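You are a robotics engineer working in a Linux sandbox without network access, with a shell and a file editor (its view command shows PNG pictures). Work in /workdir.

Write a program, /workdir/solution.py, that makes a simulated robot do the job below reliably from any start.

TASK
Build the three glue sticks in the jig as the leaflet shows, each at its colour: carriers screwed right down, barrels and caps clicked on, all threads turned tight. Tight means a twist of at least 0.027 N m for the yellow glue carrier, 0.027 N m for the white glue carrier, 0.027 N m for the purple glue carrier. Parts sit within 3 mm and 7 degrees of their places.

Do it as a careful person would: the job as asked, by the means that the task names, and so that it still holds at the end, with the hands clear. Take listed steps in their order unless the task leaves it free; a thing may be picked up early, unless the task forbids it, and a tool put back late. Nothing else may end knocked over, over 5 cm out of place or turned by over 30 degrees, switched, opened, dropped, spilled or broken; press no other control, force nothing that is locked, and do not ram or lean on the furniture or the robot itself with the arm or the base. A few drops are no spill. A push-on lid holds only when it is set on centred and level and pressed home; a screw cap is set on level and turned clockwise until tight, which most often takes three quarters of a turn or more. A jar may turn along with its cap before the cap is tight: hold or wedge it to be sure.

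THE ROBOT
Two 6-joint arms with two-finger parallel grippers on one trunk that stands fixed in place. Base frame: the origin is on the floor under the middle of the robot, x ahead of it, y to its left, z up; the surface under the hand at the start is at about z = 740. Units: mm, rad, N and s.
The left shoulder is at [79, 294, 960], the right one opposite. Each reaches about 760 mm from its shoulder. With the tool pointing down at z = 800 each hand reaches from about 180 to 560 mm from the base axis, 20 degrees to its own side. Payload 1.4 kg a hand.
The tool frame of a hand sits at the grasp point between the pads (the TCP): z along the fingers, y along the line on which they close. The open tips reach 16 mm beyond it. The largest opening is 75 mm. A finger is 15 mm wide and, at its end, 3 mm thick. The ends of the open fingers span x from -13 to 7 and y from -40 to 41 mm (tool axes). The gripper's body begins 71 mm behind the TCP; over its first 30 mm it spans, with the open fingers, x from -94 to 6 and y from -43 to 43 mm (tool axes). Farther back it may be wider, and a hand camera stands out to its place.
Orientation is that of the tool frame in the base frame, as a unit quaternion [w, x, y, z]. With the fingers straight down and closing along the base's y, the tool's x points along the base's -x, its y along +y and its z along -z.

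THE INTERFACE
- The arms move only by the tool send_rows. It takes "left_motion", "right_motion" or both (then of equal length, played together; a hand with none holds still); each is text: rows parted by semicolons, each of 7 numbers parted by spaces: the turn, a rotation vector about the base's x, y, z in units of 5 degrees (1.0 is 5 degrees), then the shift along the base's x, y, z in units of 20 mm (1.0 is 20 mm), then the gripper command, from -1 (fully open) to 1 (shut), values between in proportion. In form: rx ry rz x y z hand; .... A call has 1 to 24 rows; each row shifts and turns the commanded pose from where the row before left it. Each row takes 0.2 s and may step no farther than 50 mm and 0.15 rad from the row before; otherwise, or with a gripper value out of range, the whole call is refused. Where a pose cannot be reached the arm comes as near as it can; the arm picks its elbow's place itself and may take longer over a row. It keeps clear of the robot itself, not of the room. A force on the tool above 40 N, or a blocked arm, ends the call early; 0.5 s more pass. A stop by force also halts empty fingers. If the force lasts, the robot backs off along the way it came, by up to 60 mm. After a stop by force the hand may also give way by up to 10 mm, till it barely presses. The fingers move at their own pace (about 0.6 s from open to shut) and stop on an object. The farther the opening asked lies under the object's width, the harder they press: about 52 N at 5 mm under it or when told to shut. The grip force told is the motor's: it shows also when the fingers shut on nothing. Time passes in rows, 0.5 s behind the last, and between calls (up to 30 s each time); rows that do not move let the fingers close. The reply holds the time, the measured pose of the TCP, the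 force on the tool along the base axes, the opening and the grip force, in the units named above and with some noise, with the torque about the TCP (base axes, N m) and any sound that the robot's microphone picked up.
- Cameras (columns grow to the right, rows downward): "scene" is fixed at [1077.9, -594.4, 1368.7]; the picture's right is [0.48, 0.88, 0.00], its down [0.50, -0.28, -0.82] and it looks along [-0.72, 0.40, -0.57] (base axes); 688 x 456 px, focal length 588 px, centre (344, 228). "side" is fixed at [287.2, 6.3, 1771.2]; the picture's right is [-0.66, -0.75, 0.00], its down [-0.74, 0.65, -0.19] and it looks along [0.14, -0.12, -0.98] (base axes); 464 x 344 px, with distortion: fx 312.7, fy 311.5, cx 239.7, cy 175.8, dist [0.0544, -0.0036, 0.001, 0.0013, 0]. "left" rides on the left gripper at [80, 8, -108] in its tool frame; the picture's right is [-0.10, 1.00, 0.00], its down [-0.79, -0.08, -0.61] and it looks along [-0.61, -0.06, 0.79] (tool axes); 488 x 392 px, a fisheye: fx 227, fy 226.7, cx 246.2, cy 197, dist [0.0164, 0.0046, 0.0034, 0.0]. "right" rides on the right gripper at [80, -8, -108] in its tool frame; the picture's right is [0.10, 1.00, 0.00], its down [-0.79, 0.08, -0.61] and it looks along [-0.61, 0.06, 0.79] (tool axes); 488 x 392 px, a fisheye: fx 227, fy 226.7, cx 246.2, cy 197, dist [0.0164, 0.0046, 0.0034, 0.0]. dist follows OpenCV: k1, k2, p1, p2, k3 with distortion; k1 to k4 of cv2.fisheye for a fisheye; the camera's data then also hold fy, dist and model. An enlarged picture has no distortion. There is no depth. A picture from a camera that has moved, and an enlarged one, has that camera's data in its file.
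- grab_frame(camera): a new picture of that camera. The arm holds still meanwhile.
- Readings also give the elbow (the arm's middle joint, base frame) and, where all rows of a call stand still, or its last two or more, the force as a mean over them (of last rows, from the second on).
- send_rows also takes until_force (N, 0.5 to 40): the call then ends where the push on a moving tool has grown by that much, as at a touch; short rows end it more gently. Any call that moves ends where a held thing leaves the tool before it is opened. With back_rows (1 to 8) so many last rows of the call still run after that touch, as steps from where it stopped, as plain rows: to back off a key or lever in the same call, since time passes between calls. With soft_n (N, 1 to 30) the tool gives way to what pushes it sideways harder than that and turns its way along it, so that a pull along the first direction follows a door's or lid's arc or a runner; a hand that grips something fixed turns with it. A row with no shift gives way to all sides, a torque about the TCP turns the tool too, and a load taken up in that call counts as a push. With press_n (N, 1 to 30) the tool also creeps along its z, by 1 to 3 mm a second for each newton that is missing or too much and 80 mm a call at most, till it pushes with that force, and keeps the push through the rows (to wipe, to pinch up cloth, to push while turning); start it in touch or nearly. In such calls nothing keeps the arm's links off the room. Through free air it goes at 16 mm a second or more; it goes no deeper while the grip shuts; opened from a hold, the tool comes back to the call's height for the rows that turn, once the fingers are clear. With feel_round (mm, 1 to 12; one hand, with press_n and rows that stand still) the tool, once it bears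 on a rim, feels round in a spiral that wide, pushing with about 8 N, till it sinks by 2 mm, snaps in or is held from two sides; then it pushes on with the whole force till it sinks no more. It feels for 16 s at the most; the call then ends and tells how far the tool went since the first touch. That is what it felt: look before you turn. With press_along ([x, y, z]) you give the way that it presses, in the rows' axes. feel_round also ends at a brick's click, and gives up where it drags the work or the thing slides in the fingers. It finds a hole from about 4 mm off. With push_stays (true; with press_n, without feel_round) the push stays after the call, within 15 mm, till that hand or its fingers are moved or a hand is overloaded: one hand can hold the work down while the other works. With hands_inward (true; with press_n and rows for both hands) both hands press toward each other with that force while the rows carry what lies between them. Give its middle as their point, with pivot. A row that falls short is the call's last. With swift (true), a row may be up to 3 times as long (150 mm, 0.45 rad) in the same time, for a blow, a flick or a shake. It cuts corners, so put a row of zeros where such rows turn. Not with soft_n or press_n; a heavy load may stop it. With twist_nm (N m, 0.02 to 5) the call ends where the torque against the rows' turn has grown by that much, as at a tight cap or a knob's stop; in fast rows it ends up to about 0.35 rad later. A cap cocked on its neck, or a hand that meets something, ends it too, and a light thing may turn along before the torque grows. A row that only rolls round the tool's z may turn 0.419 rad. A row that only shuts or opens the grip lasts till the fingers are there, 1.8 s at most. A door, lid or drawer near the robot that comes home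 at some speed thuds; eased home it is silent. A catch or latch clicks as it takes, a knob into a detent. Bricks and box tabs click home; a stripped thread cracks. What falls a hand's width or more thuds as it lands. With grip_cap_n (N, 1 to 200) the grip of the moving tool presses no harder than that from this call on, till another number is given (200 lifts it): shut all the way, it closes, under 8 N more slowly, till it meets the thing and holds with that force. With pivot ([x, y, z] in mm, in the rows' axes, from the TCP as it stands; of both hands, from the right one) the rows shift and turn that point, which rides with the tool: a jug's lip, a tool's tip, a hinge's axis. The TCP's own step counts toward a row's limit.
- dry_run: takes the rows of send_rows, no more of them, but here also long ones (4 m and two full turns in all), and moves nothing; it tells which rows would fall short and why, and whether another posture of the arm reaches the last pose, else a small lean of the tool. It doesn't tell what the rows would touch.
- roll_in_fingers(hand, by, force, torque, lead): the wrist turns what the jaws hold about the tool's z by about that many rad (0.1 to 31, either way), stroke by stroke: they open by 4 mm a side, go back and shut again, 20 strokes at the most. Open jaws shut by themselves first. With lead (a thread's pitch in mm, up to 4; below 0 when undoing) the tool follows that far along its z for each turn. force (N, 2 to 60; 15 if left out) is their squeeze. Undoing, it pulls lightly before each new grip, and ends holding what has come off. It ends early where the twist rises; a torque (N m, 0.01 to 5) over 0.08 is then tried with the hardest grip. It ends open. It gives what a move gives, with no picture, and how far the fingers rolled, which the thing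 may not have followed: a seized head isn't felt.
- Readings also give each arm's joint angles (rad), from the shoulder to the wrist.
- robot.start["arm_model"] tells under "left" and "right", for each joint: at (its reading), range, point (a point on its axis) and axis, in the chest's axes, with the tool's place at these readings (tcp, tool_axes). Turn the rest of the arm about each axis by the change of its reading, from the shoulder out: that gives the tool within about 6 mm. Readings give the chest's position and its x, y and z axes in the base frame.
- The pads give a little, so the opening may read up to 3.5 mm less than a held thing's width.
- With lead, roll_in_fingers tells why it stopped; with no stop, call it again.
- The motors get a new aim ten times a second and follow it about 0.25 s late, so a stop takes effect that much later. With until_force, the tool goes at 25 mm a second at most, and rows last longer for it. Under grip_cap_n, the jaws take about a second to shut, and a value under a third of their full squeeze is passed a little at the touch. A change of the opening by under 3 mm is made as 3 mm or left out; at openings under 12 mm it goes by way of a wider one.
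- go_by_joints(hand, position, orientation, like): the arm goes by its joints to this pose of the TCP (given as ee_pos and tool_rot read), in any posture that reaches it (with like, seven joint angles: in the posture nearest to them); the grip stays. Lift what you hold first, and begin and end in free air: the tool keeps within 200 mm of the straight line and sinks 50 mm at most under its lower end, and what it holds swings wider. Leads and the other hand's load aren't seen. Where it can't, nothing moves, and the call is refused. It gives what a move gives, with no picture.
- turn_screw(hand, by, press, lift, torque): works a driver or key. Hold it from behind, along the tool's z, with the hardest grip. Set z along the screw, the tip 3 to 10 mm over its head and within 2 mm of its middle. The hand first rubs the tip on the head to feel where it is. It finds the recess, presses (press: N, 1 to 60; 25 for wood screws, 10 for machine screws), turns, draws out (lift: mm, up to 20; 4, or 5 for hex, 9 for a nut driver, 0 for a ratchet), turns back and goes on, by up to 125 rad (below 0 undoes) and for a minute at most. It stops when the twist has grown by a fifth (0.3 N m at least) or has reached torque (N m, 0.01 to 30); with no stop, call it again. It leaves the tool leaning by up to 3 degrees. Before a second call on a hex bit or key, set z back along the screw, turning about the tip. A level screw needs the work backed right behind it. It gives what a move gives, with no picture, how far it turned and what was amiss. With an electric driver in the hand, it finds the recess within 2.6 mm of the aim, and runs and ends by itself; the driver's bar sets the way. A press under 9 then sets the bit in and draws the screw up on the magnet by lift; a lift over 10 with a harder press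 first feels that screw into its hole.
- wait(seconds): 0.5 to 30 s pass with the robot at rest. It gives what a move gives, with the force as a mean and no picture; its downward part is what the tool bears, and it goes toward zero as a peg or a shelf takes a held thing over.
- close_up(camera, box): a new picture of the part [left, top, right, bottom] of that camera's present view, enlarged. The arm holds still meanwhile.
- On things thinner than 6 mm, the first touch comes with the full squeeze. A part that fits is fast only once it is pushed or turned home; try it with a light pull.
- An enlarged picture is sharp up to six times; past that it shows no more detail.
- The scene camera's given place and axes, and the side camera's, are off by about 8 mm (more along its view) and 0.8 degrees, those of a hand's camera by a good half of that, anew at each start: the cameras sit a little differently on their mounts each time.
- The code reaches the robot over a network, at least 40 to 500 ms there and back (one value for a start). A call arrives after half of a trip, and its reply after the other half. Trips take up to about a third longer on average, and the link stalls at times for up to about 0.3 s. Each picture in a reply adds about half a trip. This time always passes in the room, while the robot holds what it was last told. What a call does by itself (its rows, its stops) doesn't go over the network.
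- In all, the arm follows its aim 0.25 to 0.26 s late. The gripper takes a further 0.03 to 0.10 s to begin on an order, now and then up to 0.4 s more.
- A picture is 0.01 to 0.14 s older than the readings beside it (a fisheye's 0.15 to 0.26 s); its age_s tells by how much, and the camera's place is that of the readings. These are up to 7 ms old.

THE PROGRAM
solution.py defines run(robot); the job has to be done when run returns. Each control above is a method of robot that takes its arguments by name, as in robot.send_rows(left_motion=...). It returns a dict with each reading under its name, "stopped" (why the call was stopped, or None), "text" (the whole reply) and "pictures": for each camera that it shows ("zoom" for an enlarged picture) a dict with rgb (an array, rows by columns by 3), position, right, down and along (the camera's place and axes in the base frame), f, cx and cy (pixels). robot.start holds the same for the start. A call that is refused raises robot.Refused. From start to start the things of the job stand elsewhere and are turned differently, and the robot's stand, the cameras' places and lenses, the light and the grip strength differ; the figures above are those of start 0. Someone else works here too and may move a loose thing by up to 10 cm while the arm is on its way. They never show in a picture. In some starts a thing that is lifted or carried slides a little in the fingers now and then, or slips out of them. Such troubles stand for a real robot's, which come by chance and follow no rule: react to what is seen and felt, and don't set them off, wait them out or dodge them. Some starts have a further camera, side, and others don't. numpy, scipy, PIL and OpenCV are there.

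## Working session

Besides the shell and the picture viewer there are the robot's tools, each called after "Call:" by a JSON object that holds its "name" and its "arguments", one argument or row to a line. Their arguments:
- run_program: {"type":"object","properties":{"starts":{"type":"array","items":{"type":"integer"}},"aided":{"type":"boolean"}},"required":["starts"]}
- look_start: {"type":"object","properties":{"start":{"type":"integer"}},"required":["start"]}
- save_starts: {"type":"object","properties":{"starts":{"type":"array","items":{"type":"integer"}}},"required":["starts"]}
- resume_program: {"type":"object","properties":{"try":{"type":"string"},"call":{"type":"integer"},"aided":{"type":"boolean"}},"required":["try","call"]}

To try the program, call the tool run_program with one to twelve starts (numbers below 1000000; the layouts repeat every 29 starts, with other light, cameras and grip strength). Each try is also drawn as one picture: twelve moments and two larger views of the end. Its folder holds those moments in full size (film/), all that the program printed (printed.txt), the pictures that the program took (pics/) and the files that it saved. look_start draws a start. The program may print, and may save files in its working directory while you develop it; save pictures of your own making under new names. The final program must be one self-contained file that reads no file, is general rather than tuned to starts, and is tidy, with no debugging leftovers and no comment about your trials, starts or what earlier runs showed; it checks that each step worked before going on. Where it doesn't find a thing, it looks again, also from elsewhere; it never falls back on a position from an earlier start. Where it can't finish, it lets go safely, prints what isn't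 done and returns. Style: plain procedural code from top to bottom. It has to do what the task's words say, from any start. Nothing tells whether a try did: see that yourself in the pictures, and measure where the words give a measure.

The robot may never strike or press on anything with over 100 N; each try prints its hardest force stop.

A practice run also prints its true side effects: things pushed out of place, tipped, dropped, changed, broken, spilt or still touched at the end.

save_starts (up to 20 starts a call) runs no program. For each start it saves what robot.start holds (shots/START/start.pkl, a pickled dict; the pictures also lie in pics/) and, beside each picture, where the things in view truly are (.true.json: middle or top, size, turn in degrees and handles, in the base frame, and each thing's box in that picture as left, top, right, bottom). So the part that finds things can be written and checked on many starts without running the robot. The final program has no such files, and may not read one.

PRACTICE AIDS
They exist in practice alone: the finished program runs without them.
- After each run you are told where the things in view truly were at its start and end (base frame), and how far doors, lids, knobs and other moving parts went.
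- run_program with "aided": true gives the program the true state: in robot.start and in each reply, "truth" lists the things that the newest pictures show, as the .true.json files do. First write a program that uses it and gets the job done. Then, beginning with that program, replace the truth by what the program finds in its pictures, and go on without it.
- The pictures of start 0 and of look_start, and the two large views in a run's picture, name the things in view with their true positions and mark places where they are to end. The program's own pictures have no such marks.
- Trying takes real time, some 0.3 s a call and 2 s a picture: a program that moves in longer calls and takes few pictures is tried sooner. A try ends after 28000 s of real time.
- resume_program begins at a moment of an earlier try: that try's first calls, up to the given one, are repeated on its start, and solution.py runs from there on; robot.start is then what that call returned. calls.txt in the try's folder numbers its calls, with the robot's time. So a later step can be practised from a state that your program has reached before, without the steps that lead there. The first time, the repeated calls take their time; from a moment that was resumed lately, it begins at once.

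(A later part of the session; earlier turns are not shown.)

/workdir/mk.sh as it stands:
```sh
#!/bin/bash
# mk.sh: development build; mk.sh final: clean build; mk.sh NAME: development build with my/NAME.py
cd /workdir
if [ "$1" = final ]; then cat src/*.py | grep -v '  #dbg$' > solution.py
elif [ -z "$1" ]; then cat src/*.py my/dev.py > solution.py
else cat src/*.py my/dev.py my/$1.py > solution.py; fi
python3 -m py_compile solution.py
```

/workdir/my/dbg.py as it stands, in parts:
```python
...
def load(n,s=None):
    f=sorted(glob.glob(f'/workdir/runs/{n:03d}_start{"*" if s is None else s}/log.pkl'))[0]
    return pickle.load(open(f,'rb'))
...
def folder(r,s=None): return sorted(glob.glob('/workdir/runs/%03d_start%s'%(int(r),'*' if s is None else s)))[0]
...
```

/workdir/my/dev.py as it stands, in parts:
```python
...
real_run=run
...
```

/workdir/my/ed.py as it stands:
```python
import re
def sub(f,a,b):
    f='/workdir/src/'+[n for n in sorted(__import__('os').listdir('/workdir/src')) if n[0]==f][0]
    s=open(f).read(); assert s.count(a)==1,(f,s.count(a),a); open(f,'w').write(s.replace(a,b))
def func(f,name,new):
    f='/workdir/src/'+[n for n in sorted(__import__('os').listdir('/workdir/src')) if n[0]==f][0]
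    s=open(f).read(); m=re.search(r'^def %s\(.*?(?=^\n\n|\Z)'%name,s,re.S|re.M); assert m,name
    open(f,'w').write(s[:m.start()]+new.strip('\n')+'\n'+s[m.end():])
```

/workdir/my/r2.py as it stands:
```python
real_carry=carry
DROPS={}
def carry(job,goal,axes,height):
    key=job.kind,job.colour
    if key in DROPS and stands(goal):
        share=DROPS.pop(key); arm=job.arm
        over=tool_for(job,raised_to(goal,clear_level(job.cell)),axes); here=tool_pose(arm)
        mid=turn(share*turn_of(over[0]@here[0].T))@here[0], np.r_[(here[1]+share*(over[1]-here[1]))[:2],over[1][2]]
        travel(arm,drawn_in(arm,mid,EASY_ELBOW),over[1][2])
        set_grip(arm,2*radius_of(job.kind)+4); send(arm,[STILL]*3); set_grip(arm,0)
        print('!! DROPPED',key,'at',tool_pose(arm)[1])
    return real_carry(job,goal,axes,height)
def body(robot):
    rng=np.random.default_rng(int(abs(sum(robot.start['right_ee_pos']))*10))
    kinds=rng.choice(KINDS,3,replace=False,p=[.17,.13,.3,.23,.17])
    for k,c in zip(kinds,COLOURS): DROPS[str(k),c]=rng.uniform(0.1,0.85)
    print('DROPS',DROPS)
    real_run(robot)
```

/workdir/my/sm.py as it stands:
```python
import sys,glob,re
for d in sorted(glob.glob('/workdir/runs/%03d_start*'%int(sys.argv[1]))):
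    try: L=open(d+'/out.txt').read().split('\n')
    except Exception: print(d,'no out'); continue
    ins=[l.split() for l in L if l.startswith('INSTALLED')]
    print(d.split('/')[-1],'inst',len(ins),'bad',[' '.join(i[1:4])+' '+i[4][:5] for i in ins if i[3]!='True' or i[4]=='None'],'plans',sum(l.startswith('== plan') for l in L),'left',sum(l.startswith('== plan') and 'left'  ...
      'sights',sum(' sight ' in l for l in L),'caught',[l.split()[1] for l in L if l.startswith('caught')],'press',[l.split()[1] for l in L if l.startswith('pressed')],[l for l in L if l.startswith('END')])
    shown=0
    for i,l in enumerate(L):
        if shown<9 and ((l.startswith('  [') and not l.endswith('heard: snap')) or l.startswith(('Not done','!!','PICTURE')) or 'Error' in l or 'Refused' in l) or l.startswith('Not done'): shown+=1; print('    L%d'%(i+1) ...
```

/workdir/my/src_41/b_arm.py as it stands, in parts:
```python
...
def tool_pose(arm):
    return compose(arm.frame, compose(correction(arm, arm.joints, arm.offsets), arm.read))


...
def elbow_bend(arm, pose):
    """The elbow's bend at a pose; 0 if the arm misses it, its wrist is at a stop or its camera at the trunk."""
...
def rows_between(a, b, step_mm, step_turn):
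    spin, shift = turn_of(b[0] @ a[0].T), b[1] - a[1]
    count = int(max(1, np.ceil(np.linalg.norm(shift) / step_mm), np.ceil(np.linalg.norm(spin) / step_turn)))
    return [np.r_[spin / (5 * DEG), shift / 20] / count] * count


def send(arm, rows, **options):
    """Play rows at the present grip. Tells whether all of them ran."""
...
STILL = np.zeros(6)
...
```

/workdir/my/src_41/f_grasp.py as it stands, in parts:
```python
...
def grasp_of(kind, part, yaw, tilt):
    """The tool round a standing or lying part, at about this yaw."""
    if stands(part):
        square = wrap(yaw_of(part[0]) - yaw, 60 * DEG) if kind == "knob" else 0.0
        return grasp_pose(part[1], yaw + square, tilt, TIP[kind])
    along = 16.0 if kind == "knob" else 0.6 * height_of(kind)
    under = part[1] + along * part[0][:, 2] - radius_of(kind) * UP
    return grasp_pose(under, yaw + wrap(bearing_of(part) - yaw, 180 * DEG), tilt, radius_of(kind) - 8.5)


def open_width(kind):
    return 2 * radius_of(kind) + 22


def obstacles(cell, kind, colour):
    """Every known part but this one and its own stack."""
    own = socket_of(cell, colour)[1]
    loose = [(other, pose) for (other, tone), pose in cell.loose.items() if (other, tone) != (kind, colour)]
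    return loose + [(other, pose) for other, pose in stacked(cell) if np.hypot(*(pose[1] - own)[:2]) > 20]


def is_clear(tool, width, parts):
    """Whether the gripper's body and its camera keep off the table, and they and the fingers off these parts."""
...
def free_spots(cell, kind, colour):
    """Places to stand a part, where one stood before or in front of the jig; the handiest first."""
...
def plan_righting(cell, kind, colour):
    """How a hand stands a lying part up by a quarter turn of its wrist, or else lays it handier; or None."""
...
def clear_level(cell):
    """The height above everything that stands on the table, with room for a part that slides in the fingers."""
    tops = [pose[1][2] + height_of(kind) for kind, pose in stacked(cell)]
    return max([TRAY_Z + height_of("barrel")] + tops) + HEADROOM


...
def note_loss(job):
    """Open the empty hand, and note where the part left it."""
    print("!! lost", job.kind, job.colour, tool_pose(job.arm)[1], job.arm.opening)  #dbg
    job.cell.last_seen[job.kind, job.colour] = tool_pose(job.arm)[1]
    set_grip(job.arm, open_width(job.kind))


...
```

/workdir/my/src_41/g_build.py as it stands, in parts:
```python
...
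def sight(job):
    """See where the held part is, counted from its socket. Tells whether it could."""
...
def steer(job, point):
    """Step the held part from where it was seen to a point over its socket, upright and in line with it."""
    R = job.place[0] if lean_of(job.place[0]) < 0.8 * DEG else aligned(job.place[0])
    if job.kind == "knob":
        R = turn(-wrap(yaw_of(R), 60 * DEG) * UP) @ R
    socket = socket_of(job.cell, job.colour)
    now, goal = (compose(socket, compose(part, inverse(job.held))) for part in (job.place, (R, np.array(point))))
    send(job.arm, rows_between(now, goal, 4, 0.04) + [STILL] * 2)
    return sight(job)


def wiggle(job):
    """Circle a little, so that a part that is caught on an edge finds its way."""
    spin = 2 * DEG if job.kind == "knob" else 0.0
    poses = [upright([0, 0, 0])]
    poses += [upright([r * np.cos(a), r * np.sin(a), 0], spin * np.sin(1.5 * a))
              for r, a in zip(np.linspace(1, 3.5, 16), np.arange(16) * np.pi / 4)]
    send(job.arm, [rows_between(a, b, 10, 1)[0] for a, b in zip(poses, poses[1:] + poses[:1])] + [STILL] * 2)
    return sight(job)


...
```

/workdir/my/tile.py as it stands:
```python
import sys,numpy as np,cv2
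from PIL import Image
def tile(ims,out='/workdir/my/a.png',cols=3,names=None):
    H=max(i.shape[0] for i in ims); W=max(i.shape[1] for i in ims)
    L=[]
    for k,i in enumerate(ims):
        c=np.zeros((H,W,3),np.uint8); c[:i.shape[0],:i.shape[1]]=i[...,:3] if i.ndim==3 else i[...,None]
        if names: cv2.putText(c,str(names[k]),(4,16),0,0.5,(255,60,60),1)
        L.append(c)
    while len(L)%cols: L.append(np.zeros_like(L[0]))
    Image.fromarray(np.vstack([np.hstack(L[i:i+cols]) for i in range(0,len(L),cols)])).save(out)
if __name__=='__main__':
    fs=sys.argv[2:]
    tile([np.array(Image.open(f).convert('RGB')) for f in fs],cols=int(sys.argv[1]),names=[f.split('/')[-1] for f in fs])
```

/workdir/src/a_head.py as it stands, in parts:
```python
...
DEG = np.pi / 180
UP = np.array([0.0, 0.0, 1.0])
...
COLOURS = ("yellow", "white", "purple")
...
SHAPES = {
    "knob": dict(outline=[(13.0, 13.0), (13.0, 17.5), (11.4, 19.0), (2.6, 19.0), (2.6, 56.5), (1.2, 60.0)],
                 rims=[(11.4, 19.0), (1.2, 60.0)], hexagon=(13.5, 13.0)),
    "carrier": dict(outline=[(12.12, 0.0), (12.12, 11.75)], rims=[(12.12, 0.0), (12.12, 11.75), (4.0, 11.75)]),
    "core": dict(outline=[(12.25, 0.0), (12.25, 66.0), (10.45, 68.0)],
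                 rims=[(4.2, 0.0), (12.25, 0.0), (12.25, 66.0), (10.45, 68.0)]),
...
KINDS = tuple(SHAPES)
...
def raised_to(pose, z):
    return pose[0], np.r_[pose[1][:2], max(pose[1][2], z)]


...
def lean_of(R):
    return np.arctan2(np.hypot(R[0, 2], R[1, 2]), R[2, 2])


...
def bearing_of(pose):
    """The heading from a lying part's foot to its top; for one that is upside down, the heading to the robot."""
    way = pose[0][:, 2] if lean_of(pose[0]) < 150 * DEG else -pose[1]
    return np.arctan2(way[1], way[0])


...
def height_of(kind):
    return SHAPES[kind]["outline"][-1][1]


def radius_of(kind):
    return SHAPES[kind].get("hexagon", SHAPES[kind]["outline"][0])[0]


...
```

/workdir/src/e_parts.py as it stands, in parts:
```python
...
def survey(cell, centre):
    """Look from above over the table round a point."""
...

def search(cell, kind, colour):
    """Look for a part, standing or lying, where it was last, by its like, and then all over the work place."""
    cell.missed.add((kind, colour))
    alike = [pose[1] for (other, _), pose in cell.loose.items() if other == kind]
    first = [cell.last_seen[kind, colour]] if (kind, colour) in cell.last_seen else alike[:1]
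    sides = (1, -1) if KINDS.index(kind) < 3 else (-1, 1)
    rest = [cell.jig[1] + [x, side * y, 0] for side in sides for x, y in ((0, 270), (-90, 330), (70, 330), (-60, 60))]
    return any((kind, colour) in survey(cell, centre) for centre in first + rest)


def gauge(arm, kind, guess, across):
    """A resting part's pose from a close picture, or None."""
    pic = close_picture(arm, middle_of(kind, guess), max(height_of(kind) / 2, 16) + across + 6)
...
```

```bash
cd /workdir/my && cat > x.py <<'E'
from ed import *
func('a','resting','''
def rise_of(kind, R):
    """How high a part's foot is over the ground on which it rests in this orientation."""
    corners = np.array(SHAPES[kind]["outline"] + [(radius_of(kind), 0.0)])
    return (corners @ [np.sin(lean_of(R)), -np.cos(lean_of(R))]).max()


def resting(kind, R, spot):
    """The pose of a part in this orientation that rests on a spot."""
    return R, spot - height_of(kind) / 2 * R[:, 2] * [1, 1, 0] + rise_of(kind, R) * UP
''')
sub('f','''    under = part[1] + along * part[0][:, 2] - radius_of(kind) * UP
''','''    under = part[1] + along * part[0][:, 2] * [1, 1, 0] - rise_of(kind, part[0]) * UP
''')
func('e','search','''
def search(cell, kind, colour):
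    """Look for a part where it was last or by its like; then for a fallen one too, all over the work place."""
    alike = [pose[1] for (other, _), pose in cell.loose.items() if other == kind]
    first = [cell.last_seen[kind, colour]] if (kind, colour) in cell.last_seen else alike[:1]
    if (kind, colour) not in cell.missed and any((kind, colour) in survey(cell, centre) for centre in first):
        return True
    cell.missed.add((kind, colour))
    sides = (1, -1) if KINDS.index(kind) < 3 else (-1, 1)
    rest = [cell.jig[1] + [x, side * y, 0] for side in sides for x, y in ((0, 270), (-90, 330), (70, 330), (-60, 60))]
    return any((kind, colour) in survey(cell, centre) for centre in first + rest)
''')
sub('f','''    job.cell.last_seen[job.kind, job.colour] = tool_pose(job.arm)[1]
''','''    job.cell.last_seen[job.kind, job.colour] = tool_pose(job.arm)[1]
    job.cell.missed.add((job.kind, job.colour))
''')
sub('g','''    send(job.arm, rows_between(now, goal, 4, 0.04) + [STILL] * 2)
    return sight(job)''','''    return send(job.arm, rows_between(now, goal, 4, 0.04) + [STILL] * 2) and sight(job)''')
sub('g','''    send(job.arm, [rows_between(a, b, 10, 1)[0] for a, b in zip(poses, poses[1:] + poses[:1])] + [STILL] * 2)
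    return sight(job)''','''    rows = [rows_between(a, b, 10, 1)[0] for a, b in zip(poses, poses[1:] + poses[:1])]
    return send(job.arm, rows + [STILL] * 2) and sight(job)''')
E
python3 x.py; cat > t8.py <<'E'
from dbg import *
import dbg
def ck(r,s,name): return pickle.load(open(folder(r,s)+'/ck_%s.pkl'%name,'rb'))[1]
def why(cell,kind,colour):
    part, parts = cell.loose[kind, colour], obstacles(cell, kind, colour)
    print(part[1],bearing_of(part)/DEG,'jig',cell.jig[1],'spots',[s.round().tolist() for s in free_spots(cell,kind,colour)])
    for swing in (0,180):
        for arm in (cell.right,cell.left):
            o=[]
            for tilt in range(-45,56,10):
                tool=grasp_of(kind,part,bearing_of(part)+swing*DEG,tilt*DEG)
                o.append('%d:%s%.1f/%.1f'%(tilt,'c' if is_clear(tool,open_width(kind),parts) else '-',elbow_bend(arm,tool),elbow_bend(arm,raised_to(tool,clear_level(cell)+20))))
            print(swing,arm.side,' '.join(o))
    j=plan_righting(cell,kind,colour); print(j and (j.arm.side,np.degrees([j.yaw,j.tilt,j.goal_yaw,j.goal_tilt])))
if __name__=='__main__':
  for s,name,key in ((1,'cap_purple',('barrel','white')),(5,'cap_yellow',('barrel','white')),(7,'cap_purple',('barrel','yellow'))):
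    c=ck(41,s,name)
    if key in c.loose: why(c,*key)
E
python3 t8.py
```

```text
[ 576.48 -189.65  754.45] -2.4664288682644986 jig [514.4  -95.24 754.21] spots [[411.0, -47.0, 741.0], [411.0, -46.0, 741.0], [410.0, -44.0, 741.0], [411.0, -43.0, 741.0], [413.0, -43.0, 741.0], [412.0, -51.0, 742.0], [414.0, -54.0, 742.0], [415.0, 138.0, 744.0], [492.0, 108.0, 746.0], [544.0, 62.0, 743.0], [440.0, 206.0, 742.0], [567.0, 79.0, 743.0], [516.0, 179.0, 743.0], [421.0, -364.0, 742.0], [593.0, 151.0, 742.0], [466.0, 278.0, 741.0], [544.0, -300.0, 743.0], [542.0, 250.0, 742.0], [381.0, -437.0, 743.0], [618.0, 222.0, 742.0], [539.0, -377.0, 742.0], [528.0, -450.0, 743.0]]
0 right -45:-0.0/0.0 -35:c0.0/0.0 -25:c0.0/0.0 -15:c0.0/0.0 -5:c0.0/0.0 5:-0.0/0.0 15:-0.0/0.0 25:-0.8/0.0 35:-1.3/1.0 45:-1.5/1.3 55:-1.7/1.6
0 left -45:-0.0/0.0 -35:c0.0/0.0 -25:c0.0/0.0 -15:c0.0/0.0 -5:c0.0/0.0 5:-0.0/0.0 15:-0.0/0.0 25:-0.0/0.0 35:-0.0/0.0 45:-0.0/0.0 55:-0.0/0.0
180 right -45:-0.0/0.0 -35:c0.0/0.0 -25:c0.0/0.0 -15:c0.0/0.0 -5:c0.0/0.0 5:c0.0/0.0 15:c0.0/0.0 25:c0.0/0.0 35:c0.0/0.0 45:c0.0/0.0 55:-0.0/0.0
180 left -45:-0.0/0.0 -35:c0.0/0.0 -25:c0.0/0.0 -15:c0.0/0.0 -5:c0.0/0.0 5:c0.0/0.0 15:c0.0/0.0 25:c0.0/0.0 35:c0.0/0.0 45:c0.0/0.0 55:-0.0/0.0
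None
[ 637.56 -184.1   756.25] -60.1054612632466 jig [ 571.19 -202.63  752.02] spots [[426.0, 72.0, 744.0], [429.0, 74.0, 746.0], [430.0, 75.0, 746.0], [428.0, 77.0, 744.0], [480.0, 40.0, 745.0], [483.0, 42.0, 744.0], [483.0, 45.0, 745.0], [471.0, -162.0, 740.0], [471.0, -202.0, 740.0], [514.0, 86.0, 742.0], [578.0, 26.0, 741.0], [471.0, -242.0, 740.0], [520.0, 120.0, 742.0], [465.0, 215.0, 741.0], [600.0, 99.0, 741.0], [541.0, 193.0, 742.0], [592.0, -523.0, 744.0], [549.0, -586.0, 744.0]]
0 right -45:-0.0/0.0 -35:c0.0/0.0 -25:c0.0/0.0 -15:c0.0/0.0 -5:c0.0/0.0 5:c0.0/0.0 15:c0.0/0.0 25:c0.0/0.0 35:c0.0/0.0 45:c0.0/0.0 55:-0.0/0.0
0 left -45:-0.0/0.0 -35:c0.0/0.0 -25:c0.0/0.0 -15:c0.0/0.0 -5:c0.0/0.0 5:c0.0/0.0 15:c0.0/0.0 25:c0.0/0.0 35:c0.0/0.0 45:c0.0/0.0 55:-0.0/0.0
180 right -45:-0.0/0.0 -35:c0.0/0.0 -25:c0.0/0.0 -15:c0.0/0.0 -5:c0.0/0.0 5:c0.0/0.0 15:c0.0/0.0 25:c0.0/0.0 35:c0.0/0.0 45:c0.0/0.0 55:-0.0/0.0
180 left -45:-0.0/0.0 -35:c0.0/0.0 -25:c0.0/0.0 -15:c0.0/0.0 -5:c0.0/0.0 5:c0.0/0.0 15:c0.0/0.0 25:c0.0/0.0 35:c0.0/0.0 45:c0.0/0.0 55:-0.0/0.0
None
```

```bash
cd /workdir && sed '/^def body/,$d' my/r2.py > my/r3.py && cat >> my/r3.py <<'E'
def body(robot):
    rng=np.random.default_rng(int(abs(sum(robot.start['right_ee_pos']))*10))
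    DROPS['knob',COLOURS[rng.integers(3)]]=rng.uniform(0.1,0.45)
    for c in rng.choice(COLOURS,2,replace=False): DROPS['cap',str(c)]=rng.uniform(0.1,0.6)
    print('DROPS',DROPS)
    real_run(robot)
E
./mk.sh r3
```

```text
(no output)
```

Call:
{"name": "run_program", "arguments": {
  "starts": [1,3,5,7,9,10]
}}

```text
start 1: the program ran to its end; ended at 2550 s after 1375 calls; force stops 0; side effects: none; picture: runs/042_start1/film.png
truly, at the start (base frame, mm): yellow twist knob middle [522.0, 172.0, 774.0], turned -110.0 degrees; yellow glue core middle [571.0, 74.0, 778.0], turned -110.0 degrees; white twist knob middle [496.0, 102.0, 774.0], turned -110.0 degrees; white glue core middle [624.0, 215.0, 778.0], turned -110.0 degrees; purple twist knob middle [549.0, 243.0, 774.0], turned -110.0 degrees; purple glue core middle [597.0, 144.0, 778.0], turned -110.0 degrees; yellow glue carrier middle [421.0, 130.0, 750.0], turned -110.0 degrees; yellow stick barrel middle [539.0, -377.0, 786.0], turned -96.0 degrees; yellow sample cap middle [417.0, -439.0, 758.0], turned -96.0 degrees; white glue carrier middle [448.0, 200.0, 750.0], turned -110.0 degrees; white stick barrel middle [547.0, -302.0, 786.0], turned -96.0 degrees; white sample cap middle [433.0, -290.0, 758.0], turned -96.0 degrees; purple glue carrier middle [474.0, 271.0, 750.0], turned -110.0 degrees; purple stick barrel middle [531.0, -452.0, 786.0], turned -96.0 degrees; purple sample cap middle [425.0, -364.0, 758.0], turned -96.0 degrees; kitting tray middle [480.0, -370.0, 745.0], turned -96.0 degrees
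truly, at the end (base frame, mm): yellow twist knob middle [520.0, -21.0, 783.0], turned -91.0 degrees; yellow glue core middle [520.0, -21.0, 818.0], turned -130.0 degrees; white twist knob middle [520.0, -101.0, 782.0], turned -150.0 degrees; white glue core middle [520.0, -101.0, 818.0], turned -156.0 degrees; purple twist knob middle [520.0, -180.0, 783.0], turned -152.0 degrees; purple glue core middle [520.0, -180.0, 818.0], turned -159.0 degrees; yellow glue carrier middle [520.0, -21.0, 778.0], turned 48.0 degrees; yellow stick barrel middle [520.0, -21.0, 808.0], turned -54.0 degrees; yellow sample cap middle [520.0, -21.0, 851.0], turned 21.0 degrees; white glue carrier middle [520.0, -101.0, 778.0], turned 27.0 degrees; white stick barrel middle [520.0, -101.0, 808.0], turned -72.0 degrees; white sample cap middle [520.0, -101.0, 850.0], turned -147.0 degrees; purple glue carrier middle [520.0, -180.0, 778.0], turned 6.0 degrees; purple stick barrel middle [520.0, -180.0, 808.0], turned -62.0 degrees; purple sample cap middle [520.0, -180.0, 851.0], turned -70.0 degrees; kitting tray middle [479.0, -370.0, 745.0], turned -96.0 degrees

start 3: the program ran to its end; ended at 1947 s after 1182 calls; force stops 0; side effects: wj yellow cap on the floor; picture: runs/042_start3/film.png
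truly, at the start (base frame, mm): yellow twist knob middle [465.0, 26.0, 774.0], turned -74.0 degrees; yellow glue core middle [562.0, -24.0, 778.0], turned -74.0 degrees; white twist knob middle [485.0, -46.0, 774.0], turned -74.0 degrees; white glue core middle [521.0, 121.0, 778.0], turned -74.0 degrees; purple twist knob middle [444.0, 98.0, 774.0], turned -74.0 degrees; purple glue core middle [541.0, 49.0, 778.0], turned -74.0 degrees; yellow glue carrier middle [409.0, -68.0, 750.0], turned -74.0 degrees; yellow stick barrel middle [521.0, -604.0, 786.0], turned -107.0 degrees; yellow sample cap middle [389.0, -643.0, 758.0], turned -107.0 degrees; white glue carrier middle [388.0, 4.0, 750.0], turned -74.0 degrees; white stick barrel middle [542.0, -533.0, 786.0], turned -107.0 degrees; white sample cap middle [432.0, -499.0, 758.0], turned -107.0 degrees; purple glue carrier middle [367.0, 76.0, 750.0], turned -74.0 degrees; purple stick barrel middle [499.0, -676.0, 786.0], turned -107.0 degrees; purple sample cap middle [411.0, -571.0, 758.0], turned -107.0 degrees; kitting tray middle [465.0, 26.0, 745.0], turned -74.0 degrees
truly, at the end (base frame, mm): yellow twist knob middle [520.0, -220.0, 783.0], turned -91.0 degrees; yellow glue core middle [519.0, -220.0, 818.0], turned -91.0 degrees; white twist knob middle [520.0, -300.0, 783.0], turned -92.0 degrees; white glue core middle [520.0, -300.0, 818.0], turned -135.0 degrees; purple twist knob middle [519.0, -380.0, 783.0], turned -150.0 degrees; purple glue core middle [519.0, -380.0, 818.0], turned -121.0 degrees; yellow glue carrier middle [520.0, -220.0, 778.0], turned 81.0 degrees; yellow stick barrel middle [520.0, -220.0, 808.0], turned -62.0 degrees; yellow sample cap middle [117.0, -247.0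, 14.0], turned -85.0 degrees; white glue carrier middle [520.0, -300.0, 778.0], turned 61.0 degrees; white stick barrel middle [520.0, -300.0, 808.0], turned -80.0 degrees; white sample cap middle [380.0, -239.0, 754.0], turned 63.0 degrees; purple glue carrier middle [519.0, -380.0, 778.0], turned 43.0 degrees; purple stick barrel middle [519.0, -380.0, 808.0], turned -75.0 degrees; purple sample cap middle [519.0, -380.0, 851.0], turned -78.0 degrees; kitting tray middle [463.0, -587.0, 745.0], turned -107.0 degrees

start 5: the program ran to its end; ended at 2465 s after 1185 calls; force stops 0; side effects: wj white cap on the floor; picture: runs/042_start5/film.png
truly, at the start (base frame, mm): yellow twist knob middle [397.0, 190.0, 774.0], turned -60.0 degrees; yellow glue core middle [503.0, 165.0, 778.0], turned -60.0 degrees; white twist knob middle [434.0, 125.0, 774.0], turned -60.0 degrees; white glue core middle [428.0, 295.0, 778.0], turned -60.0 degrees; purple twist knob middle [359.0, 255.0, 774.0], turned -60.0 degrees; purple glue core middle [466.0, 230.0, 778.0], turned -60.0 degrees; yellow glue carrier middle [365.0, 85.0, 750.0], turned -60.0 degrees; yellow stick barrel middle [434.0, -438.0, 786.0], turned -111.0 degrees; yellow sample cap middle [300.0, -466.0, 758.0], turned -111.0 degrees; white glue carrier middle [327.0, 150.0, 750.0], turned -60.0 degrees; white stick barrel middle [462.0, -368.0, 786.0], turned -111.0 degrees; white sample cap middle [354.0, -326.0, 758.0], turned -111.0 degrees; purple glue carrier middle [290.0, 215.0, 750.0], turned -60.0 degrees; purple stick barrel middle [407.0, -508.0, 786.0], turned -111.0 degrees; purple sample cap middle [327.0, -396.0, 758.0], turned -111.0 degrees; kitting tray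 middle [378.0, -416.0, 745.0], turned -111.0 degrees
truly, at the end (base frame, mm): yellow twist knob middle [420.0, -70.0, 783.0], turned -150.0 degrees; yellow glue core middle [503.0, 165.0, 778.0], turned -60.0 degrees; white twist knob middle [420.0, -150.0, 783.0], turned -90.0 degrees; white glue core middle [420.0, -151.0, 818.0], turned -130.0 degrees; purple twist knob middle [420.0, -231.0, 783.0], turned -150.0 degrees; purple glue core middle [420.0, -231.0, 818.0], turned -128.0 degrees; yellow glue carrier middle [420.0, -70.0, 803.0], turned -77.0 degrees; yellow stick barrel middle [434.0, -438.0, 786.0], turned -111.0 degrees; yellow sample cap middle [300.0, -466.0, 758.0], turned -111.0 degrees; white glue carrier middle [420.0, -150.0, 778.0], turned 83.0 degrees; white stick barrel middle [420.0, -150.0, 808.0], turned -79.0 degrees; white sample cap middle [-488.0, -584.0, 17.0], turned -147.0 degrees; purple glue carrier middle [420.0, -231.0, 778.0], turned 64.0 degrees; purple stick barrel middle [420.0, -231.0, 808.0], turned -69.0 degrees; purple sample cap middle [420.0, -231.0, 851.0], turned -84.0 degrees; kitting tray middle [378.0, -416.0, 745.0], turned -111.0 degrees

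start 7: the program ran to its end; ended at 2034 s after 1259 calls; force stops 0; side effects: none; picture: runs/042_start7/film.png
truly, at the start (base frame, mm): yellow twist knob middle [491.0, 112.0, 774.0], turned -100.0 degrees; yellow glue core middle [557.0, 25.0, 778.0], turned -100.0 degrees; white twist knob middle [479.0, 38.0, 774.0], turned -100.0 degrees; white glue core middle [583.0, 173.0, 778.0], turned -100.0 degrees; purple twist knob middle [504.0, 186.0, 774.0], turned -100.0 degrees; purple glue core middle [570.0, 99.0, 778.0], turned -100.0 degrees; yellow glue carrier middle [400.0, 52.0, 750.0], turned -100.0 degrees; yellow stick barrel middle [589.0, -517.0, 786.0], turned -122.0 degrees; yellow sample cap middle [452.0, -519.0, 758.0], turned -122.0 degrees; white glue carrier middle [412.0, 126.0, 750.0], turned -100.0 degrees; white stick barrel middle [629.0, -453.0, 786.0], turned -122.0 degrees; white sample cap middle [532.0, -392.0, 758.0], turned -122.0 degrees; purple glue carrier middle [425.0, 200.0, 750.0], turned -100.0 degrees; purple stick barrel middle [549.0, -580.0, 786.0], turned -122.0 degrees; purple sample cap middle [492.0, -456.0, 758.0], turned -122.0 degrees; kitting tray middle [491.0, 112.0, 745.0], turned -100.0 degrees
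truly, at the end (base frame, mm): yellow twist knob middle [570.0, -120.0, 783.0], turned -150.0 degrees; yellow glue core middle [569.0, -120.0, 818.0], turned -114.0 degrees; white twist knob middle [570.0, -200.0, 783.0], turned -150.0 degrees; white glue core middle [570.0, -200.0, 818.0], turned -150.0 degrees; purple twist knob middle [569.0, -280.0, 782.0], turned -150.0 degrees; purple glue core middle [570.0, -281.0, 818.0], turned -157.0 degrees; yellow glue carrier middle [570.0, -120.0, 778.0], turned 54.0 degrees; yellow stick barrel middle [570.0, -120.0, 808.0], turned -81.0 degrees; yellow sample cap middle [570.0, -120.0, 851.0], turned -75.0 degrees; white glue carrier middle [570.0, -200.0, 778.0], turned 51.0 degrees; white stick barrel middle [570.0, -200.0, 808.0], turned -95.0 degrees; white sample cap middle [570.0, -200.0, 851.0], turned -108.0 degrees; purple glue carrier middle [569.0, -280.0, 778.0], turned 30.0 degrees; purple stick barrel middle [569.0, -280.0, 808.0], turned -89.0 degrees; purple sample cap middle [569.0, -280.0, 850.0], turned 115.0 degrees; kitting tray middle [538.0, -485.0, 745.0], turned -122.0 degrees

start 9: the program ran to its end; ended at 2124 s after 1208 calls; force stops 0; side effects: none; picture: runs/042_start9/film.png
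truly, at the start (base frame, mm): yellow twist knob middle [385.0, 181.0, 774.0], turned -96.0 degrees; yellow glue core middle [457.0, 98.0, 778.0], turned -96.0 degrees; white twist knob middle [377.0, 106.0, 774.0], turned -96.0 degrees; white glue core middle [473.0, 247.0, 778.0], turned -96.0 degrees; purple twist knob middle [394.0, 256.0, 774.0], turned -96.0 degrees; purple glue core middle [465.0, 172.0, 778.0], turned -96.0 degrees; yellow glue carrier middle [298.0, 115.0, 750.0], turned -96.0 degrees; yellow stick barrel middle [476.0, -391.0, 786.0], turned -75.0 degrees; yellow sample cap middle [385.0, -493.0, 758.0], turned -75.0 degrees; white glue carrier middle [306.0, 190.0, 750.0], turned -96.0 degrees; white stick barrel middle [457.0, -319.0, 786.0], turned -75.0 degrees; white sample cap middle [346.0, -348.0, 758.0], turned -75.0 degrees; purple glue carrier middle [314.0, 264.0, 750.0], turned -96.0 degrees; purple stick barrel middle [496.0, -464.0, 786.0], turned -75.0 degrees; purple sample cap middle [365.0, -421.0, 758.0], turned -75.0 degrees; kitting tray middle [418.0, -407.0, 745.0], turned -75.0 degrees
truly, at the end (base frame, mm): yellow twist knob middle [470.0, -20.0, 783.0], turned -91.0 degrees; yellow glue core middle [470.0, -20.0, 818.0], turned -102.0 degrees; white twist knob middle [470.0, -100.0, 783.0], turned -150.0 degrees; white glue core middle [471.0, -100.0, 818.0], turned -153.0 degrees; purple glue core middle [470.0, -180.0, 818.0], turned -150.0 degrees; yellow glue carrier middle [470.0, -20.0, 778.0], turned 56.0 degrees; yellow stick barrel middle [470.0, -20.0, 808.0], turned -26.0 degrees; yellow sample cap middle [470.0, -20.0, 851.0], turned -12.0 degrees; white glue carrier middle [470.0, -100.0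, 778.0], turned 50.0 degrees; white stick barrel middle [470.0, -100.0, 808.0], turned -45.0 degrees; white sample cap middle [401.0, -214.0, 754.0], turned -64.0 degrees; purple glue carrier middle [470.0, -180.0, 778.0], turned 14.0 degrees; purple stick barrel middle [470.0, -180.0, 808.0], turned -39.0 degrees; purple sample cap middle [470.0, -180.0, 851.0], turned -40.0 degrees; kitting tray middle [418.0, -407.0, 745.0], turned -75.0 degrees

start 10: the program ran to its end; ended at 1981 s after 994 calls; force stops 0; side effects: none; picture: runs/042_start10/film.png
truly, at the start (base frame, mm): yellow twist knob middle [514.0, 17.0, 774.0], turned -113.0 degrees; yellow glue core middle [558.0, -84.0, 778.0], turned -113.0 degrees; white twist knob middle [484.0, -52.0, 774.0], turned -113.0 degrees; white glue core middle [617.0, 54.0, 778.0], turned -113.0 degrees; purple twist knob middle [543.0, 86.0, 774.0], turned -113.0 degrees; purple glue core middle [587.0, -15.0, 778.0], turned -113.0 degrees; yellow glue carrier middle [411.0, -21.0, 750.0], turned -113.0 degrees; yellow stick barrel middle [548.0, -598.0, 786.0], turned -94.0 degrees; yellow sample cap middle [428.0, -664.0, 758.0], turned -94.0 degrees; white glue carrier middle [440.0, 48.0, 750.0], turned -113.0 degrees; white stick barrel middle [554.0, -523.0, 786.0], turned -94.0 degrees; white sample cap middle [439.0, -514.0, 758.0], turned -94.0 degrees; purple glue carrier middle [469.0, 117.0, 750.0], turned -113.0 degrees; purple stick barrel middle [543.0, -673.0, 786.0], turned -94.0 degrees; purple sample cap middle [433.0, -589.0, 758.0], turned -94.0 degrees; kitting tray middle [514.0, 17.0, 745.0], turned -113.0 degrees
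truly, at the end (base frame, mm): yellow twist knob middle [547.0, -224.0, 773.0], turned -119.0 degrees; yellow glue core middle [558.0, -84.0, 778.0], turned -113.0 degrees; white twist knob middle [520.0, -300.0, 782.0], turned -151.0 degrees; white glue core middle [520.0, -300.0, 818.0], turned -159.0 degrees; purple twist knob middle [519.0, -380.0, 782.0], turned -150.0 degrees; purple glue core middle [519.0, -381.0, 818.0], turned -148.0 degrees; yellow glue carrier middle [411.0, -21.0, 750.0], turned -113.0 degrees; yellow stick barrel middle [549.0, -592.0, 786.0], turned -95.0 degrees; yellow sample cap middle [428.0, -657.0, 758.0], turned -95.0 degrees; white glue carrier middle [520.0, -300.0, 778.0], turned 16.0 degrees; white stick barrel middle [520.0, -300.0, 808.0], turned -69.0 degrees; white sample cap middle [520.0, -300.0, 851.0], turned -64.0 degrees; purple glue carrier middle [519.0, -380.0, 778.0], turned 8.0 degrees; purple stick barrel middle [519.0, -380.0, 808.0], turned -51.0 degrees; purple sample cap middle [519.0, -380.0, 850.0], turned -67.0 degrees; kitting tray middle [490.0, -586.0, 745.0], turned -95.0 degrees
```

```bash
cd /workdir; python3 my/sm.py 42 160; for s in 3 9 5 10; do echo "== $s"; grep -n -E "DROPPED|lost|put back|no plan|Not done|unseen|== plan (cap|knob)|gone|not grip" runs/042_start$s/out.txt | sed 's/  */ /g' | cut -c1-130 | head -40; done
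```

```text
042_start1 inst 15 bad [] plans 28 left 8 sights 179 caught [] press ['21', '24', '18', '15', '24', '21'] ['END real 2378 cpu 201 sim 2550 calls 1375']
    L45  [108 171s] send_rows l {} [492.5, 108.0, 874.7] F [0.5, -0.3, 0.0] op 30.8 0.1 heard: thud
    L46 !! DROPPED ('knob', 'yellow') at [481.31 107.59 878.5 ]
    L48 !! lost knob yellow [408.98 -49.38 878.14] 0.0
    L478  [1093 2058s] send_rows r {} [473.2, -195.6, 919.5] F [0.0, 0.9, 1.1] op 37.1 0.1 heard: thud
    L479 !! DROPPED ('cap', 'white') at [ 466.31 -195.59 917.27]
    L481 !! lost cap white [509.53 -97.5 916.16] 0.0
    L531  [1209 2243s] send_rows r {} [424.3, -387.7, 919.9] F [0.0, 1.2, -1.2] op 37.1 0.1 heard: thud
    L532 !! DROPPED ('cap', 'yellow') at [ 418.78 -384.13 917.73]
    L534 !! lost cap yellow [511.21 -18.88 920.38] 0.0
042_start10 inst 10 bad [] plans 18 left 2 sights 106 caught [] press ['27', '15', '24', '21'] ['END real 2231 cpu 535 sim 1981 calls 994']
    L46  [110 165s] send_rows r {} [510.4, -74.1, 880.0] F [-1.6, -0.8, -1.8] op 30.8 0.1 heard: thud
    L47 !! DROPPED ('knob', 'yellow') at [506.04 -74.23 879.69]
    L49 !! lost knob yellow [ 511.61 -216.3 874.36] 0.0
    L60  [140 226s] send_rows r {} [516.5, -218.0, 798.1] F [0.1, 0.4, 1.6] op 17.9 0.1 stopped in row 8 (right hand): the held thing left the tool; the commanded pose 
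    L61 !! lost knob yellow [ 512.74 -216.31 799.71] 0.0
    L296  [732 1470s] send_rows r {} [467.0, -436.8, 906.1] F [-2.3, 1.7, -0.5] op 37.0 0.1 heard: thud
    L297 !! DROPPED ('cap', 'white') at [ 462.44 -433.06 904.69]
    L299 !! lost cap white [ 515.37 -295.76 907.41] 0.0
    L341  [824 1628s] send_rows r {} [457.1, -528.1, 918.1] F [0.2, -0.4, -1.2] op 37.0 0.0 heard: thud
    L387 Not done on the yellow stick: knob, carrier, core, barrel, cap.
042_start3 inst 13 bad [] plans 32 left 1 sights 116 caught [] press ['21', '21', '24', '12'] ['END real 2140 cpu 442 sim 1947 calls 1182']
    L65  [145 138s] send_rows r {} [494.3, -136.9, 876.0] F [0.5, 0.3, -0.9] op 31.0 0.0 heard: thud
    L66 !! DROPPED ('knob', 'white') at [ 487.58 -140.91 876.77]
    L68 !! lost knob white [ 512.39 -301.77 880.5 ] 0.0
    L419  [895 1423s] send_rows r {} [458.3, -435.1, 907.0] F [2.7, -0.5, 0.2] op 36.9 0.0 heard: thud
    L420 !! DROPPED ('cap', 'white') at [ 448.88 -433.1 906.72]
    L422 !! lost cap white [ 507.04 -302.69 904.85] 0.0
    L469  [981 1553s] send_rows r {} [398.0, -596.1, 916.7] F [0.8, 0.4, -0.7] op 37.1 0.1 heard: thud
    L470  [982 1554s] send_rows r {} [398.0, -596.1, 916.7] F [0.6, 0.2, -0.2] op 37.1 0.1 heard: thud, thud
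    L471 !! DROPPED ('cap', 'yellow') at [ 389.78 -590.7 916.8 ]
    L510 Not done on the yellow stick: cap.
    L511 Not done on the white stick: cap.
042_start5 inst 15 bad ['carrier yellow False 44.63', 'carrier yellow False 44.56', 'carrier yellow False 44.58', 'carrier yellow False 44.66', 'carrier yellow False 44.49'] plans 29 left 12 sights 96 caught [] press ['21', '21', '24'] ['END real 2408 cpu 526 sim 2465 calls 1185']
    L58  [133 200s] send_rows l {} [364.0, 73.1, 879.3] F [-0.2, 0.1, -0.6] op 31.0 0.0 heard: thud
    L59 !! DROPPED ('knob', 'yellow') at [360.68 61.59 877.72]
    L61 !! lost knob yellow [ 318.84 -116.36 878.95] 0.0
    L64  [151 251s] send_rows l {} [223.9, 290.7, 931.8] F [6.7, 0.6, 9.9] op 49.2 0.0 left hand out of reach, approached as far as the arm can: row 12 (row 12: the arm
    L66  [153 254s] send_rows l {} [223.9, 290.7, 931.8] F [5.1, 0.7, 9.3] op 49.2 0.0 left hand out of reach, approached as far as the arm can: row 1 (row 1: the arm w
    L68  [155 256s] send_rows l {} [223.9, 290.7, 931.8] F [7.2, 1.1, 9.5] op 49.2 0.0 left hand out of reach, approached as far as the arm can: row 1 (row 1: the arm w
    L70  [157 258s] send_rows l {} [223.9, 290.7, 931.8] F [6.2, 0.8, 8.8] op 49.2 0.3 left hand out of reach, approached as far as the arm can: row 1 (row 1: the arm w
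    L72 !! not gripped
    L75  [173 305s] send_rows l {} [222.8, 289.6, 931.9] F [3.5, -0.6, 4.2] op 49.2 0.1 left hand out of reach, approached as far as the arm can: row 12 (row 12: the ar
    L543 Not done on the yellow stick: carrier, core, barrel, cap.
    L544 Not done on the white stick: cap.
042_start7 inst 15 bad [] plans 28 left 7 sights 148 caught [] press ['21', '21', '18', '12', '27', '21'] ['END real 1997 cpu 196 sim 2034 calls 1259']
    L78  [187 240s] send_rows l {} [496.2, 132.8, 884.5] F [1.3, -0.2, -0.3] op 30.9 0.0 heard: thud
    L79 !! DROPPED ('knob', 'purple') at [495.21 133.99 879.09]
    L81 !! lost knob purple [480.21 40.15 878.08] 0.0
    L424  [982 1643s] send_rows r {} [505.9, -329.1, 906.7] F [-2.5, -0.1, 0.0] op 37.1 0.1 heard: thud
    L425 !! DROPPED ('cap', 'yellow') at [ 504.44 -330.67 906.03]
    L427 !! lost cap yellow [ 568.65 -125.23 902.59] 0.3
    L461  [1066 1767s] send_rows r {} [526.4, -376.1, 918.6] F [-4.1, 1.2, -0.6] op 37.0 0.1 heard: thud
    L462 !! DROPPED ('cap', 'purple') at [ 524.54 -378.43 917.59]
    L464 !! lost cap purple [ 566.77 -280.3 919.54] 0.0
042_start9 inst 14 bad [] plans 30 left 4 sights 131 caught [] press ['21', '18', '21', '18', '15'] ['END real 2206 cpu 306 sim 2124 calls 1208']
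    L27  [75 106s] send_rows r {} [388.3, 84.2, 883.6] F [-4.5, -5.8, -0.8] op 30.8 0.2 heard: thud
    L28 !! DROPPED ('knob', 'white') at [376.41 70.87 878.75]
    L30 !! lost knob white [ 453.51 -100.61 876.31] 0.0
    L140 !! not gripped
    L400  [905 1609s] send_rows r {} [409.7, -213.0, 908.4] F [1.4, 0.8, -0.2] op 37.1 0.1 heard: thud
    L401 !! DROPPED ('cap', 'white') at [ 392.84 -216.74 904.03]
    L403 !! lost cap white [ 452.15 -100.94 903.64] 0.4
    L405 !! no plan
    L442  [987 1730s] send_rows r {} [417.1, -305.2, 921.5] F [-0.8, 0.6, -0.8] op 37.1 0.1 heard: thud
    L527 Not done on the white stick: cap.
== 3
59:== plan knob white right [15. 14.96 -0.46 15. ] [ 512.83 -302.75 753.47] t 116.0
66:!! DROPPED ('knob', 'white') at [ 487.58 -140.91 876.77]
68:!! lost knob white [ 512.39 -301.77 880.5 ] 0.0
70:== plan knob white right [15. 9.52 -0.46 15. ] [ 512.83 -302.75 753.47] t 146.9
85:== plan knob yellow right [15. 15.56 -0.56 15. ] [ 512.98 -223.76 754.45] t 194.7
100:== plan knob purple right [25. 75.58 -0.35 25. ] [ 511.58 -380.77 754.47] t 225.0
413:== plan cap white right [ 15. -29.34 -0.43 15. ] [ 512.09 -303.31 836.73] t 1405.8
420:!! DROPPED ('cap', 'white') at [ 448.88 -433.1 906.72]
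422:!! lost cap white [ 507.04 -302.69 904.85] 0.0
424:== plan cap white right [ 45. 327.28 -55.78 -45. ] [411.22 -78.54 760.73] t 1431.5
426:== plan cap white right [15. 10.68 -0.43 15. ] [ 512.09 -303.31 836.73] t 1453.2
428:== plan cap white right [ 45. 327.19 -55.78 -45. ] [411.16 -78.59 760.81] t 1457.8
430:== plan cap white right [15. 10.86 -0.43 15. ] [ 512.09 -303.31 836.73] t 1462.5
432:== plan cap white right [ 45. 327.18 -55.78 -45. ] [411.17 -78.58 760.81] t 1467.4
434:== plan cap white right [15. 10.93 -0.43 15. ] [ 512.09 -303.31 836.73] t 1472.2
436:== plan cap white right [ 45. 327.16 -55.78 -45. ] [411.15 -78.59 760.77] t 1477.0
439:== plan cap purple right [ 15. -38.84 -10.46 15. ] [ 511.48 -383.3 836.93] t 1481.8
463:== plan cap yellow right [ 15. -47.53 9.51 15. ] [ 513.15 -224.05 836.69] t 1533.3
471:!! DROPPED ('cap', 'yellow') at [ 389.78 -590.7 916.8 ]
473:!! lost cap yellow [ 510. -228.29 915.43] 0.0
484:== plan cap white right [ 45. 327.36 -55.78 -45. ] [411.2 -78.56 760.73] t 1712.7
486:== plan cap white right [15. 10.74 -0.52 15. ] [ 512.48 -304.04 836.76] t 1732.3
488:== plan cap white right [ 45. 327.15 -55.78 -45. ] [411.19 -78.57 760.75] t 1736.9
490:== plan cap white right [15. 10.86 -0.52 15. ] [ 512.48 -304.04 836.76] t 1741.9
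492:== plan cap white right [ 45. 327.16 -55.78 -45. ] [411.16 -78.58 760.8 ] t 1746.7
494:== plan cap white right [15. 10.9 -0.52 15. ] [ 512.48 -304.04 836.76] t 1751.3
496:== plan cap white right [ 45. 327.15 -55.78 -45. ] [411.16 -78.58 760.73] t 1756.1
498:== plan cap white right [15. 10.76 -0.52 15. ] [ 512.48 -304.04 836.76] t 1760.7
510:Not done on the yellow stick: cap.
511:Not done on the white stick: cap.
== 9
21:== plan knob white right [15. 53.87 -0.06 15. ] [ 455.99 -100.71 753.54] t 81.5
28:!! DROPPED ('knob', 'white') at [376.41 70.87 878.75]
30:!! lost knob white [ 453.51 -100.61 876.31] 0.0
32:== plan knob white right [15. 44.36 -0.06 15. ] [ 455.99 -100.71 753.54] t 116.2
47:== plan knob yellow right [30. 52.79 59.91 30. ] [455.41 -21.65 753.16] t 169.0
64:== plan knob purple left [ 15. -6.63 -50.65 15. ] [354.15 -58.74 741.51] t 206.3
72:== plan knob purple right [15. 69.18 0.13 15. ] [ 454.45 -178.56 753.19] t 253.2
140:!! not gripped
394:== plan cap white right [ 15. -10.73 26.89 15. ] [ 454.04 -100.1 835.6 ] t 1588.4
401:!! DROPPED ('cap', 'white') at [ 392.84 -216.74 904.03]
403:!! lost cap white [ 452.15 -100.94 903.64] 0.4
405:!! no plan
407:== plan cap purple right [ 15. -22.9 16.92 15. ] [ 454.03 -180.1 835.65] t 1618.4
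436:== plan cap yellow right [ 15. -32.4 35.22 15. ] [454.77 -21.21 835.82] t 1707.8
443:!! DROPPED ('cap', 'yellow') at [ 399.56 -305.2 916.08]
445:!! lost cap yellow [451.45 -22.5 917.06] 0.0
448:== plan cap yellow right [15. -0.96 35.22 15. ] [454.77 -21.21 835.82] t 1759.3
472:== plan cap white right [15. 14.38 26.85 15. ] [455.67 -99.61 836.62] t 1831.9
477:!! not gripped
479:== plan cap white right [15. 14.64 26.85 15. ] [455.67 -99.61 836.62] t 1852.9
484:!! not gripped
486:== plan cap white right [15. 14.59 26.85 15. ] [455.67 -99.61 836.62] t 1891.9
491:!! not gripped
493:== plan cap white right [15. 14.66 26.85 15. ] [455.67 -99.61 836.62] t 1931.9
498:!! not gripped
500:== plan cap white right [15. 14.71 26.85 15. ] [455.67 -99.61 836.62] t 1968.8
505:!! not gripped
507:== plan cap white right [15. 14.57 26.85 15. ] [455.67 -99.61 836.62] t 2006.4
512:!! not gripped
514:== plan cap white right [15. 14.65 26.85 15. ] [455.67 -99.61 836.62] t 2045.6
519:!! not gripped
521:== plan cap white right [15. 14.75 26.85 15. ] [455.67 -99.61 836.62] t 2082.8
526:!! not gripped
527:Not done on the white stick: cap.
== 5
37:== plan knob white right [25. 29.51 -0.11 25. ] [ 421.3 -156.77 752.43] t 122.4
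52:== plan knob yellow left [ 15. -30.28 -57.92 15. ] [ 321.86 -117.47 740.85] t 169.0
59:!! DROPPED ('knob', 'yellow') at [360.68 61.59 877.72]
61:!! lost knob yellow [ 318.84 -116.36 878.95] 0.0
63:== plan knob yellow left [ 45. 253.68 -115.18 -45. ] [437.13 114.34 748.37] t 220.5
72:!! not gripped
74:== plan knob yellow left [ 45. 253.36 -115.18 -45. ] [437.18 114.44 748.32] t 272.7
83:!! not gripped
85:== plan knob yellow left [ 45. 253.28 -115.18 -45. ] [437.19 114.46 748.31] t 326.9
94:!! not gripped
96:== plan knob yellow left [ 45. 253.3 -115.18 -45. ] [437.17 114.42 748.33] t 381.5
105:!! not gripped
107:== plan knob yellow left [ 45. 253.39 -115.18 -45. ] [437.17 114.43 748.33] t 434.8
116:!! not gripped
118:== plan knob yellow left [ 45. 253.31 -115.18 -45. ] [437.18 114.45 748.32] t 486.9
127:!! not gripped
129:== plan knob yellow left [ 45. 253.34 -115.18 -45. ] [437.18 114.44 748.32] t 539.2
138:!! not gripped
140:== plan knob purple left [ 15. -30.26 -57.92 15. ] [ 321.86 -117.47 740.85] t 583.9
150:== plan knob purple right [15. 61.83 -0.28 15. ] [ 421.25 -237.98 753.25] t 628.3
366:== plan cap purple right [ 15. -21.54 9.79 15. ] [ 420.28 -237.73 835.47] t 1651.3
373:!! DROPPED ('cap', 'purple') at [ 346.58 -361. 901.92]
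375:!! lost cap purple [ 413.64 -241.11 904.8 ] 0.0
377:== plan cap purple right [15. -1.08 9.79 15. ] [ 420.28 -237.73 835.47] t 1685.5
402:== plan cap white right [15. -6.43 21.49 15. ] [ 420.71 -157.86 835.63] t 1794.8
410:!! DROPPED ('cap', 'white') at [ 377.24 -267.64 917.44]
412:!! lost cap white [ 417.85 -158.34 917.17] 0.0
414:== plan cap white right [ 45. 68.89 -96.49 -45. ] [ 354.99 -333.35 742.82] t 1827.8
416:!! gone ('cap', 'white')
418:== plan cap white right [ 15. 61.31 -54.06 15. ] [319.56 -93.84 757.03] t 1877.0
420:!! gone ('cap', 'white')
424:== plan cap white right [ 45. 265.45 -96.49 -45. ] [ 354.98 -333.52 742.64] t 2005.1
426:!! gone ('cap', 'white')
429:== plan cap white right [ 45. 254.67 -96.49 -45. ] [ 354.98 -333.5 742.64] t 2091.2
431:!! no plan
433:== plan knob yellow left [ 45. 253.52 -119.29 -45. ] [327.92 141.09 747.17] t 2129.1
466:== plan knob yellow right [15. 88.65 59.88 15. ] [420.91 -77.85 752.73] t 2231.7
542:!! no plan
543:Not done on the yellow stick: carrier, core, barrel, cap.
544:Not done on the white stick: cap.
== 10
21:== plan knob white right [15. 36.77 -0.01 15. ] [ 516.98 -298.26 752.81] t 90.8
40:== plan knob yellow right [25. 36.9 0.12 25. ] [ 516.02 -217.11 753.54] t 142.1
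47:!! DROPPED ('knob', 'yellow') at [506.04 -74.23 879.69]
49:!! lost knob yellow [ 511.61 -216.3 874.36] 0.0
51:== plan knob yellow right [ 25. -38.32 0.12 25. ] [ 516.02 -217.11 753.54] t 174.8
53:== plan knob yellow right [30. 21.95 0.12 30. ] [ 516.02 -217.11 753.54] t 199.1
61:!! lost knob yellow [ 512.74 -216.31 799.71] 0.0
72:== plan knob purple left [ 25. -22.64 -39.53 25. ] [481.64 -47.72 743.93] t 424.5
80:== plan knob purple right [15. 20.23 0.12 15. ] [ 516.36 -377.11 753.73] t 496.3
290:== plan cap white right [ 15. -29.75 0.24 15. ] [ 516.73 -298.02 836.35] t 1447.5
297:!! DROPPED ('cap', 'white') at [ 462.44 -433.06 904.69]
299:!! lost cap white [ 515.37 -295.76 907.41] 0.0
301:== plan cap white right [ 15. -18.14 0.24 15. ] [ 516.73 -298.02 836.35] t 1479.8
335:== plan cap purple right [ 15. -38.17 -9.68 15. ] [ 517.06 -377.93 836.55] t 1604.7
342:!! DROPPED ('cap', 'purple') at [ 454.09 -523.8 917.43]
344:!! lost cap purple [ 512.54 -377.65 918.11] 0.0
346:== plan cap purple right [ 15. -29.61 -9.68 15. ] [ 517.06 -377.93 836.55] t 1638.1
375:== plan knob yellow right [ 15. -6.43 -83.56 15. ] [ 413.77 -230.81 758.02] t 1748.6
377:!! gone ('knob', 'yellow')
387:Not done on the yellow stick: knob, carrier, core, barrel, cap.
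```

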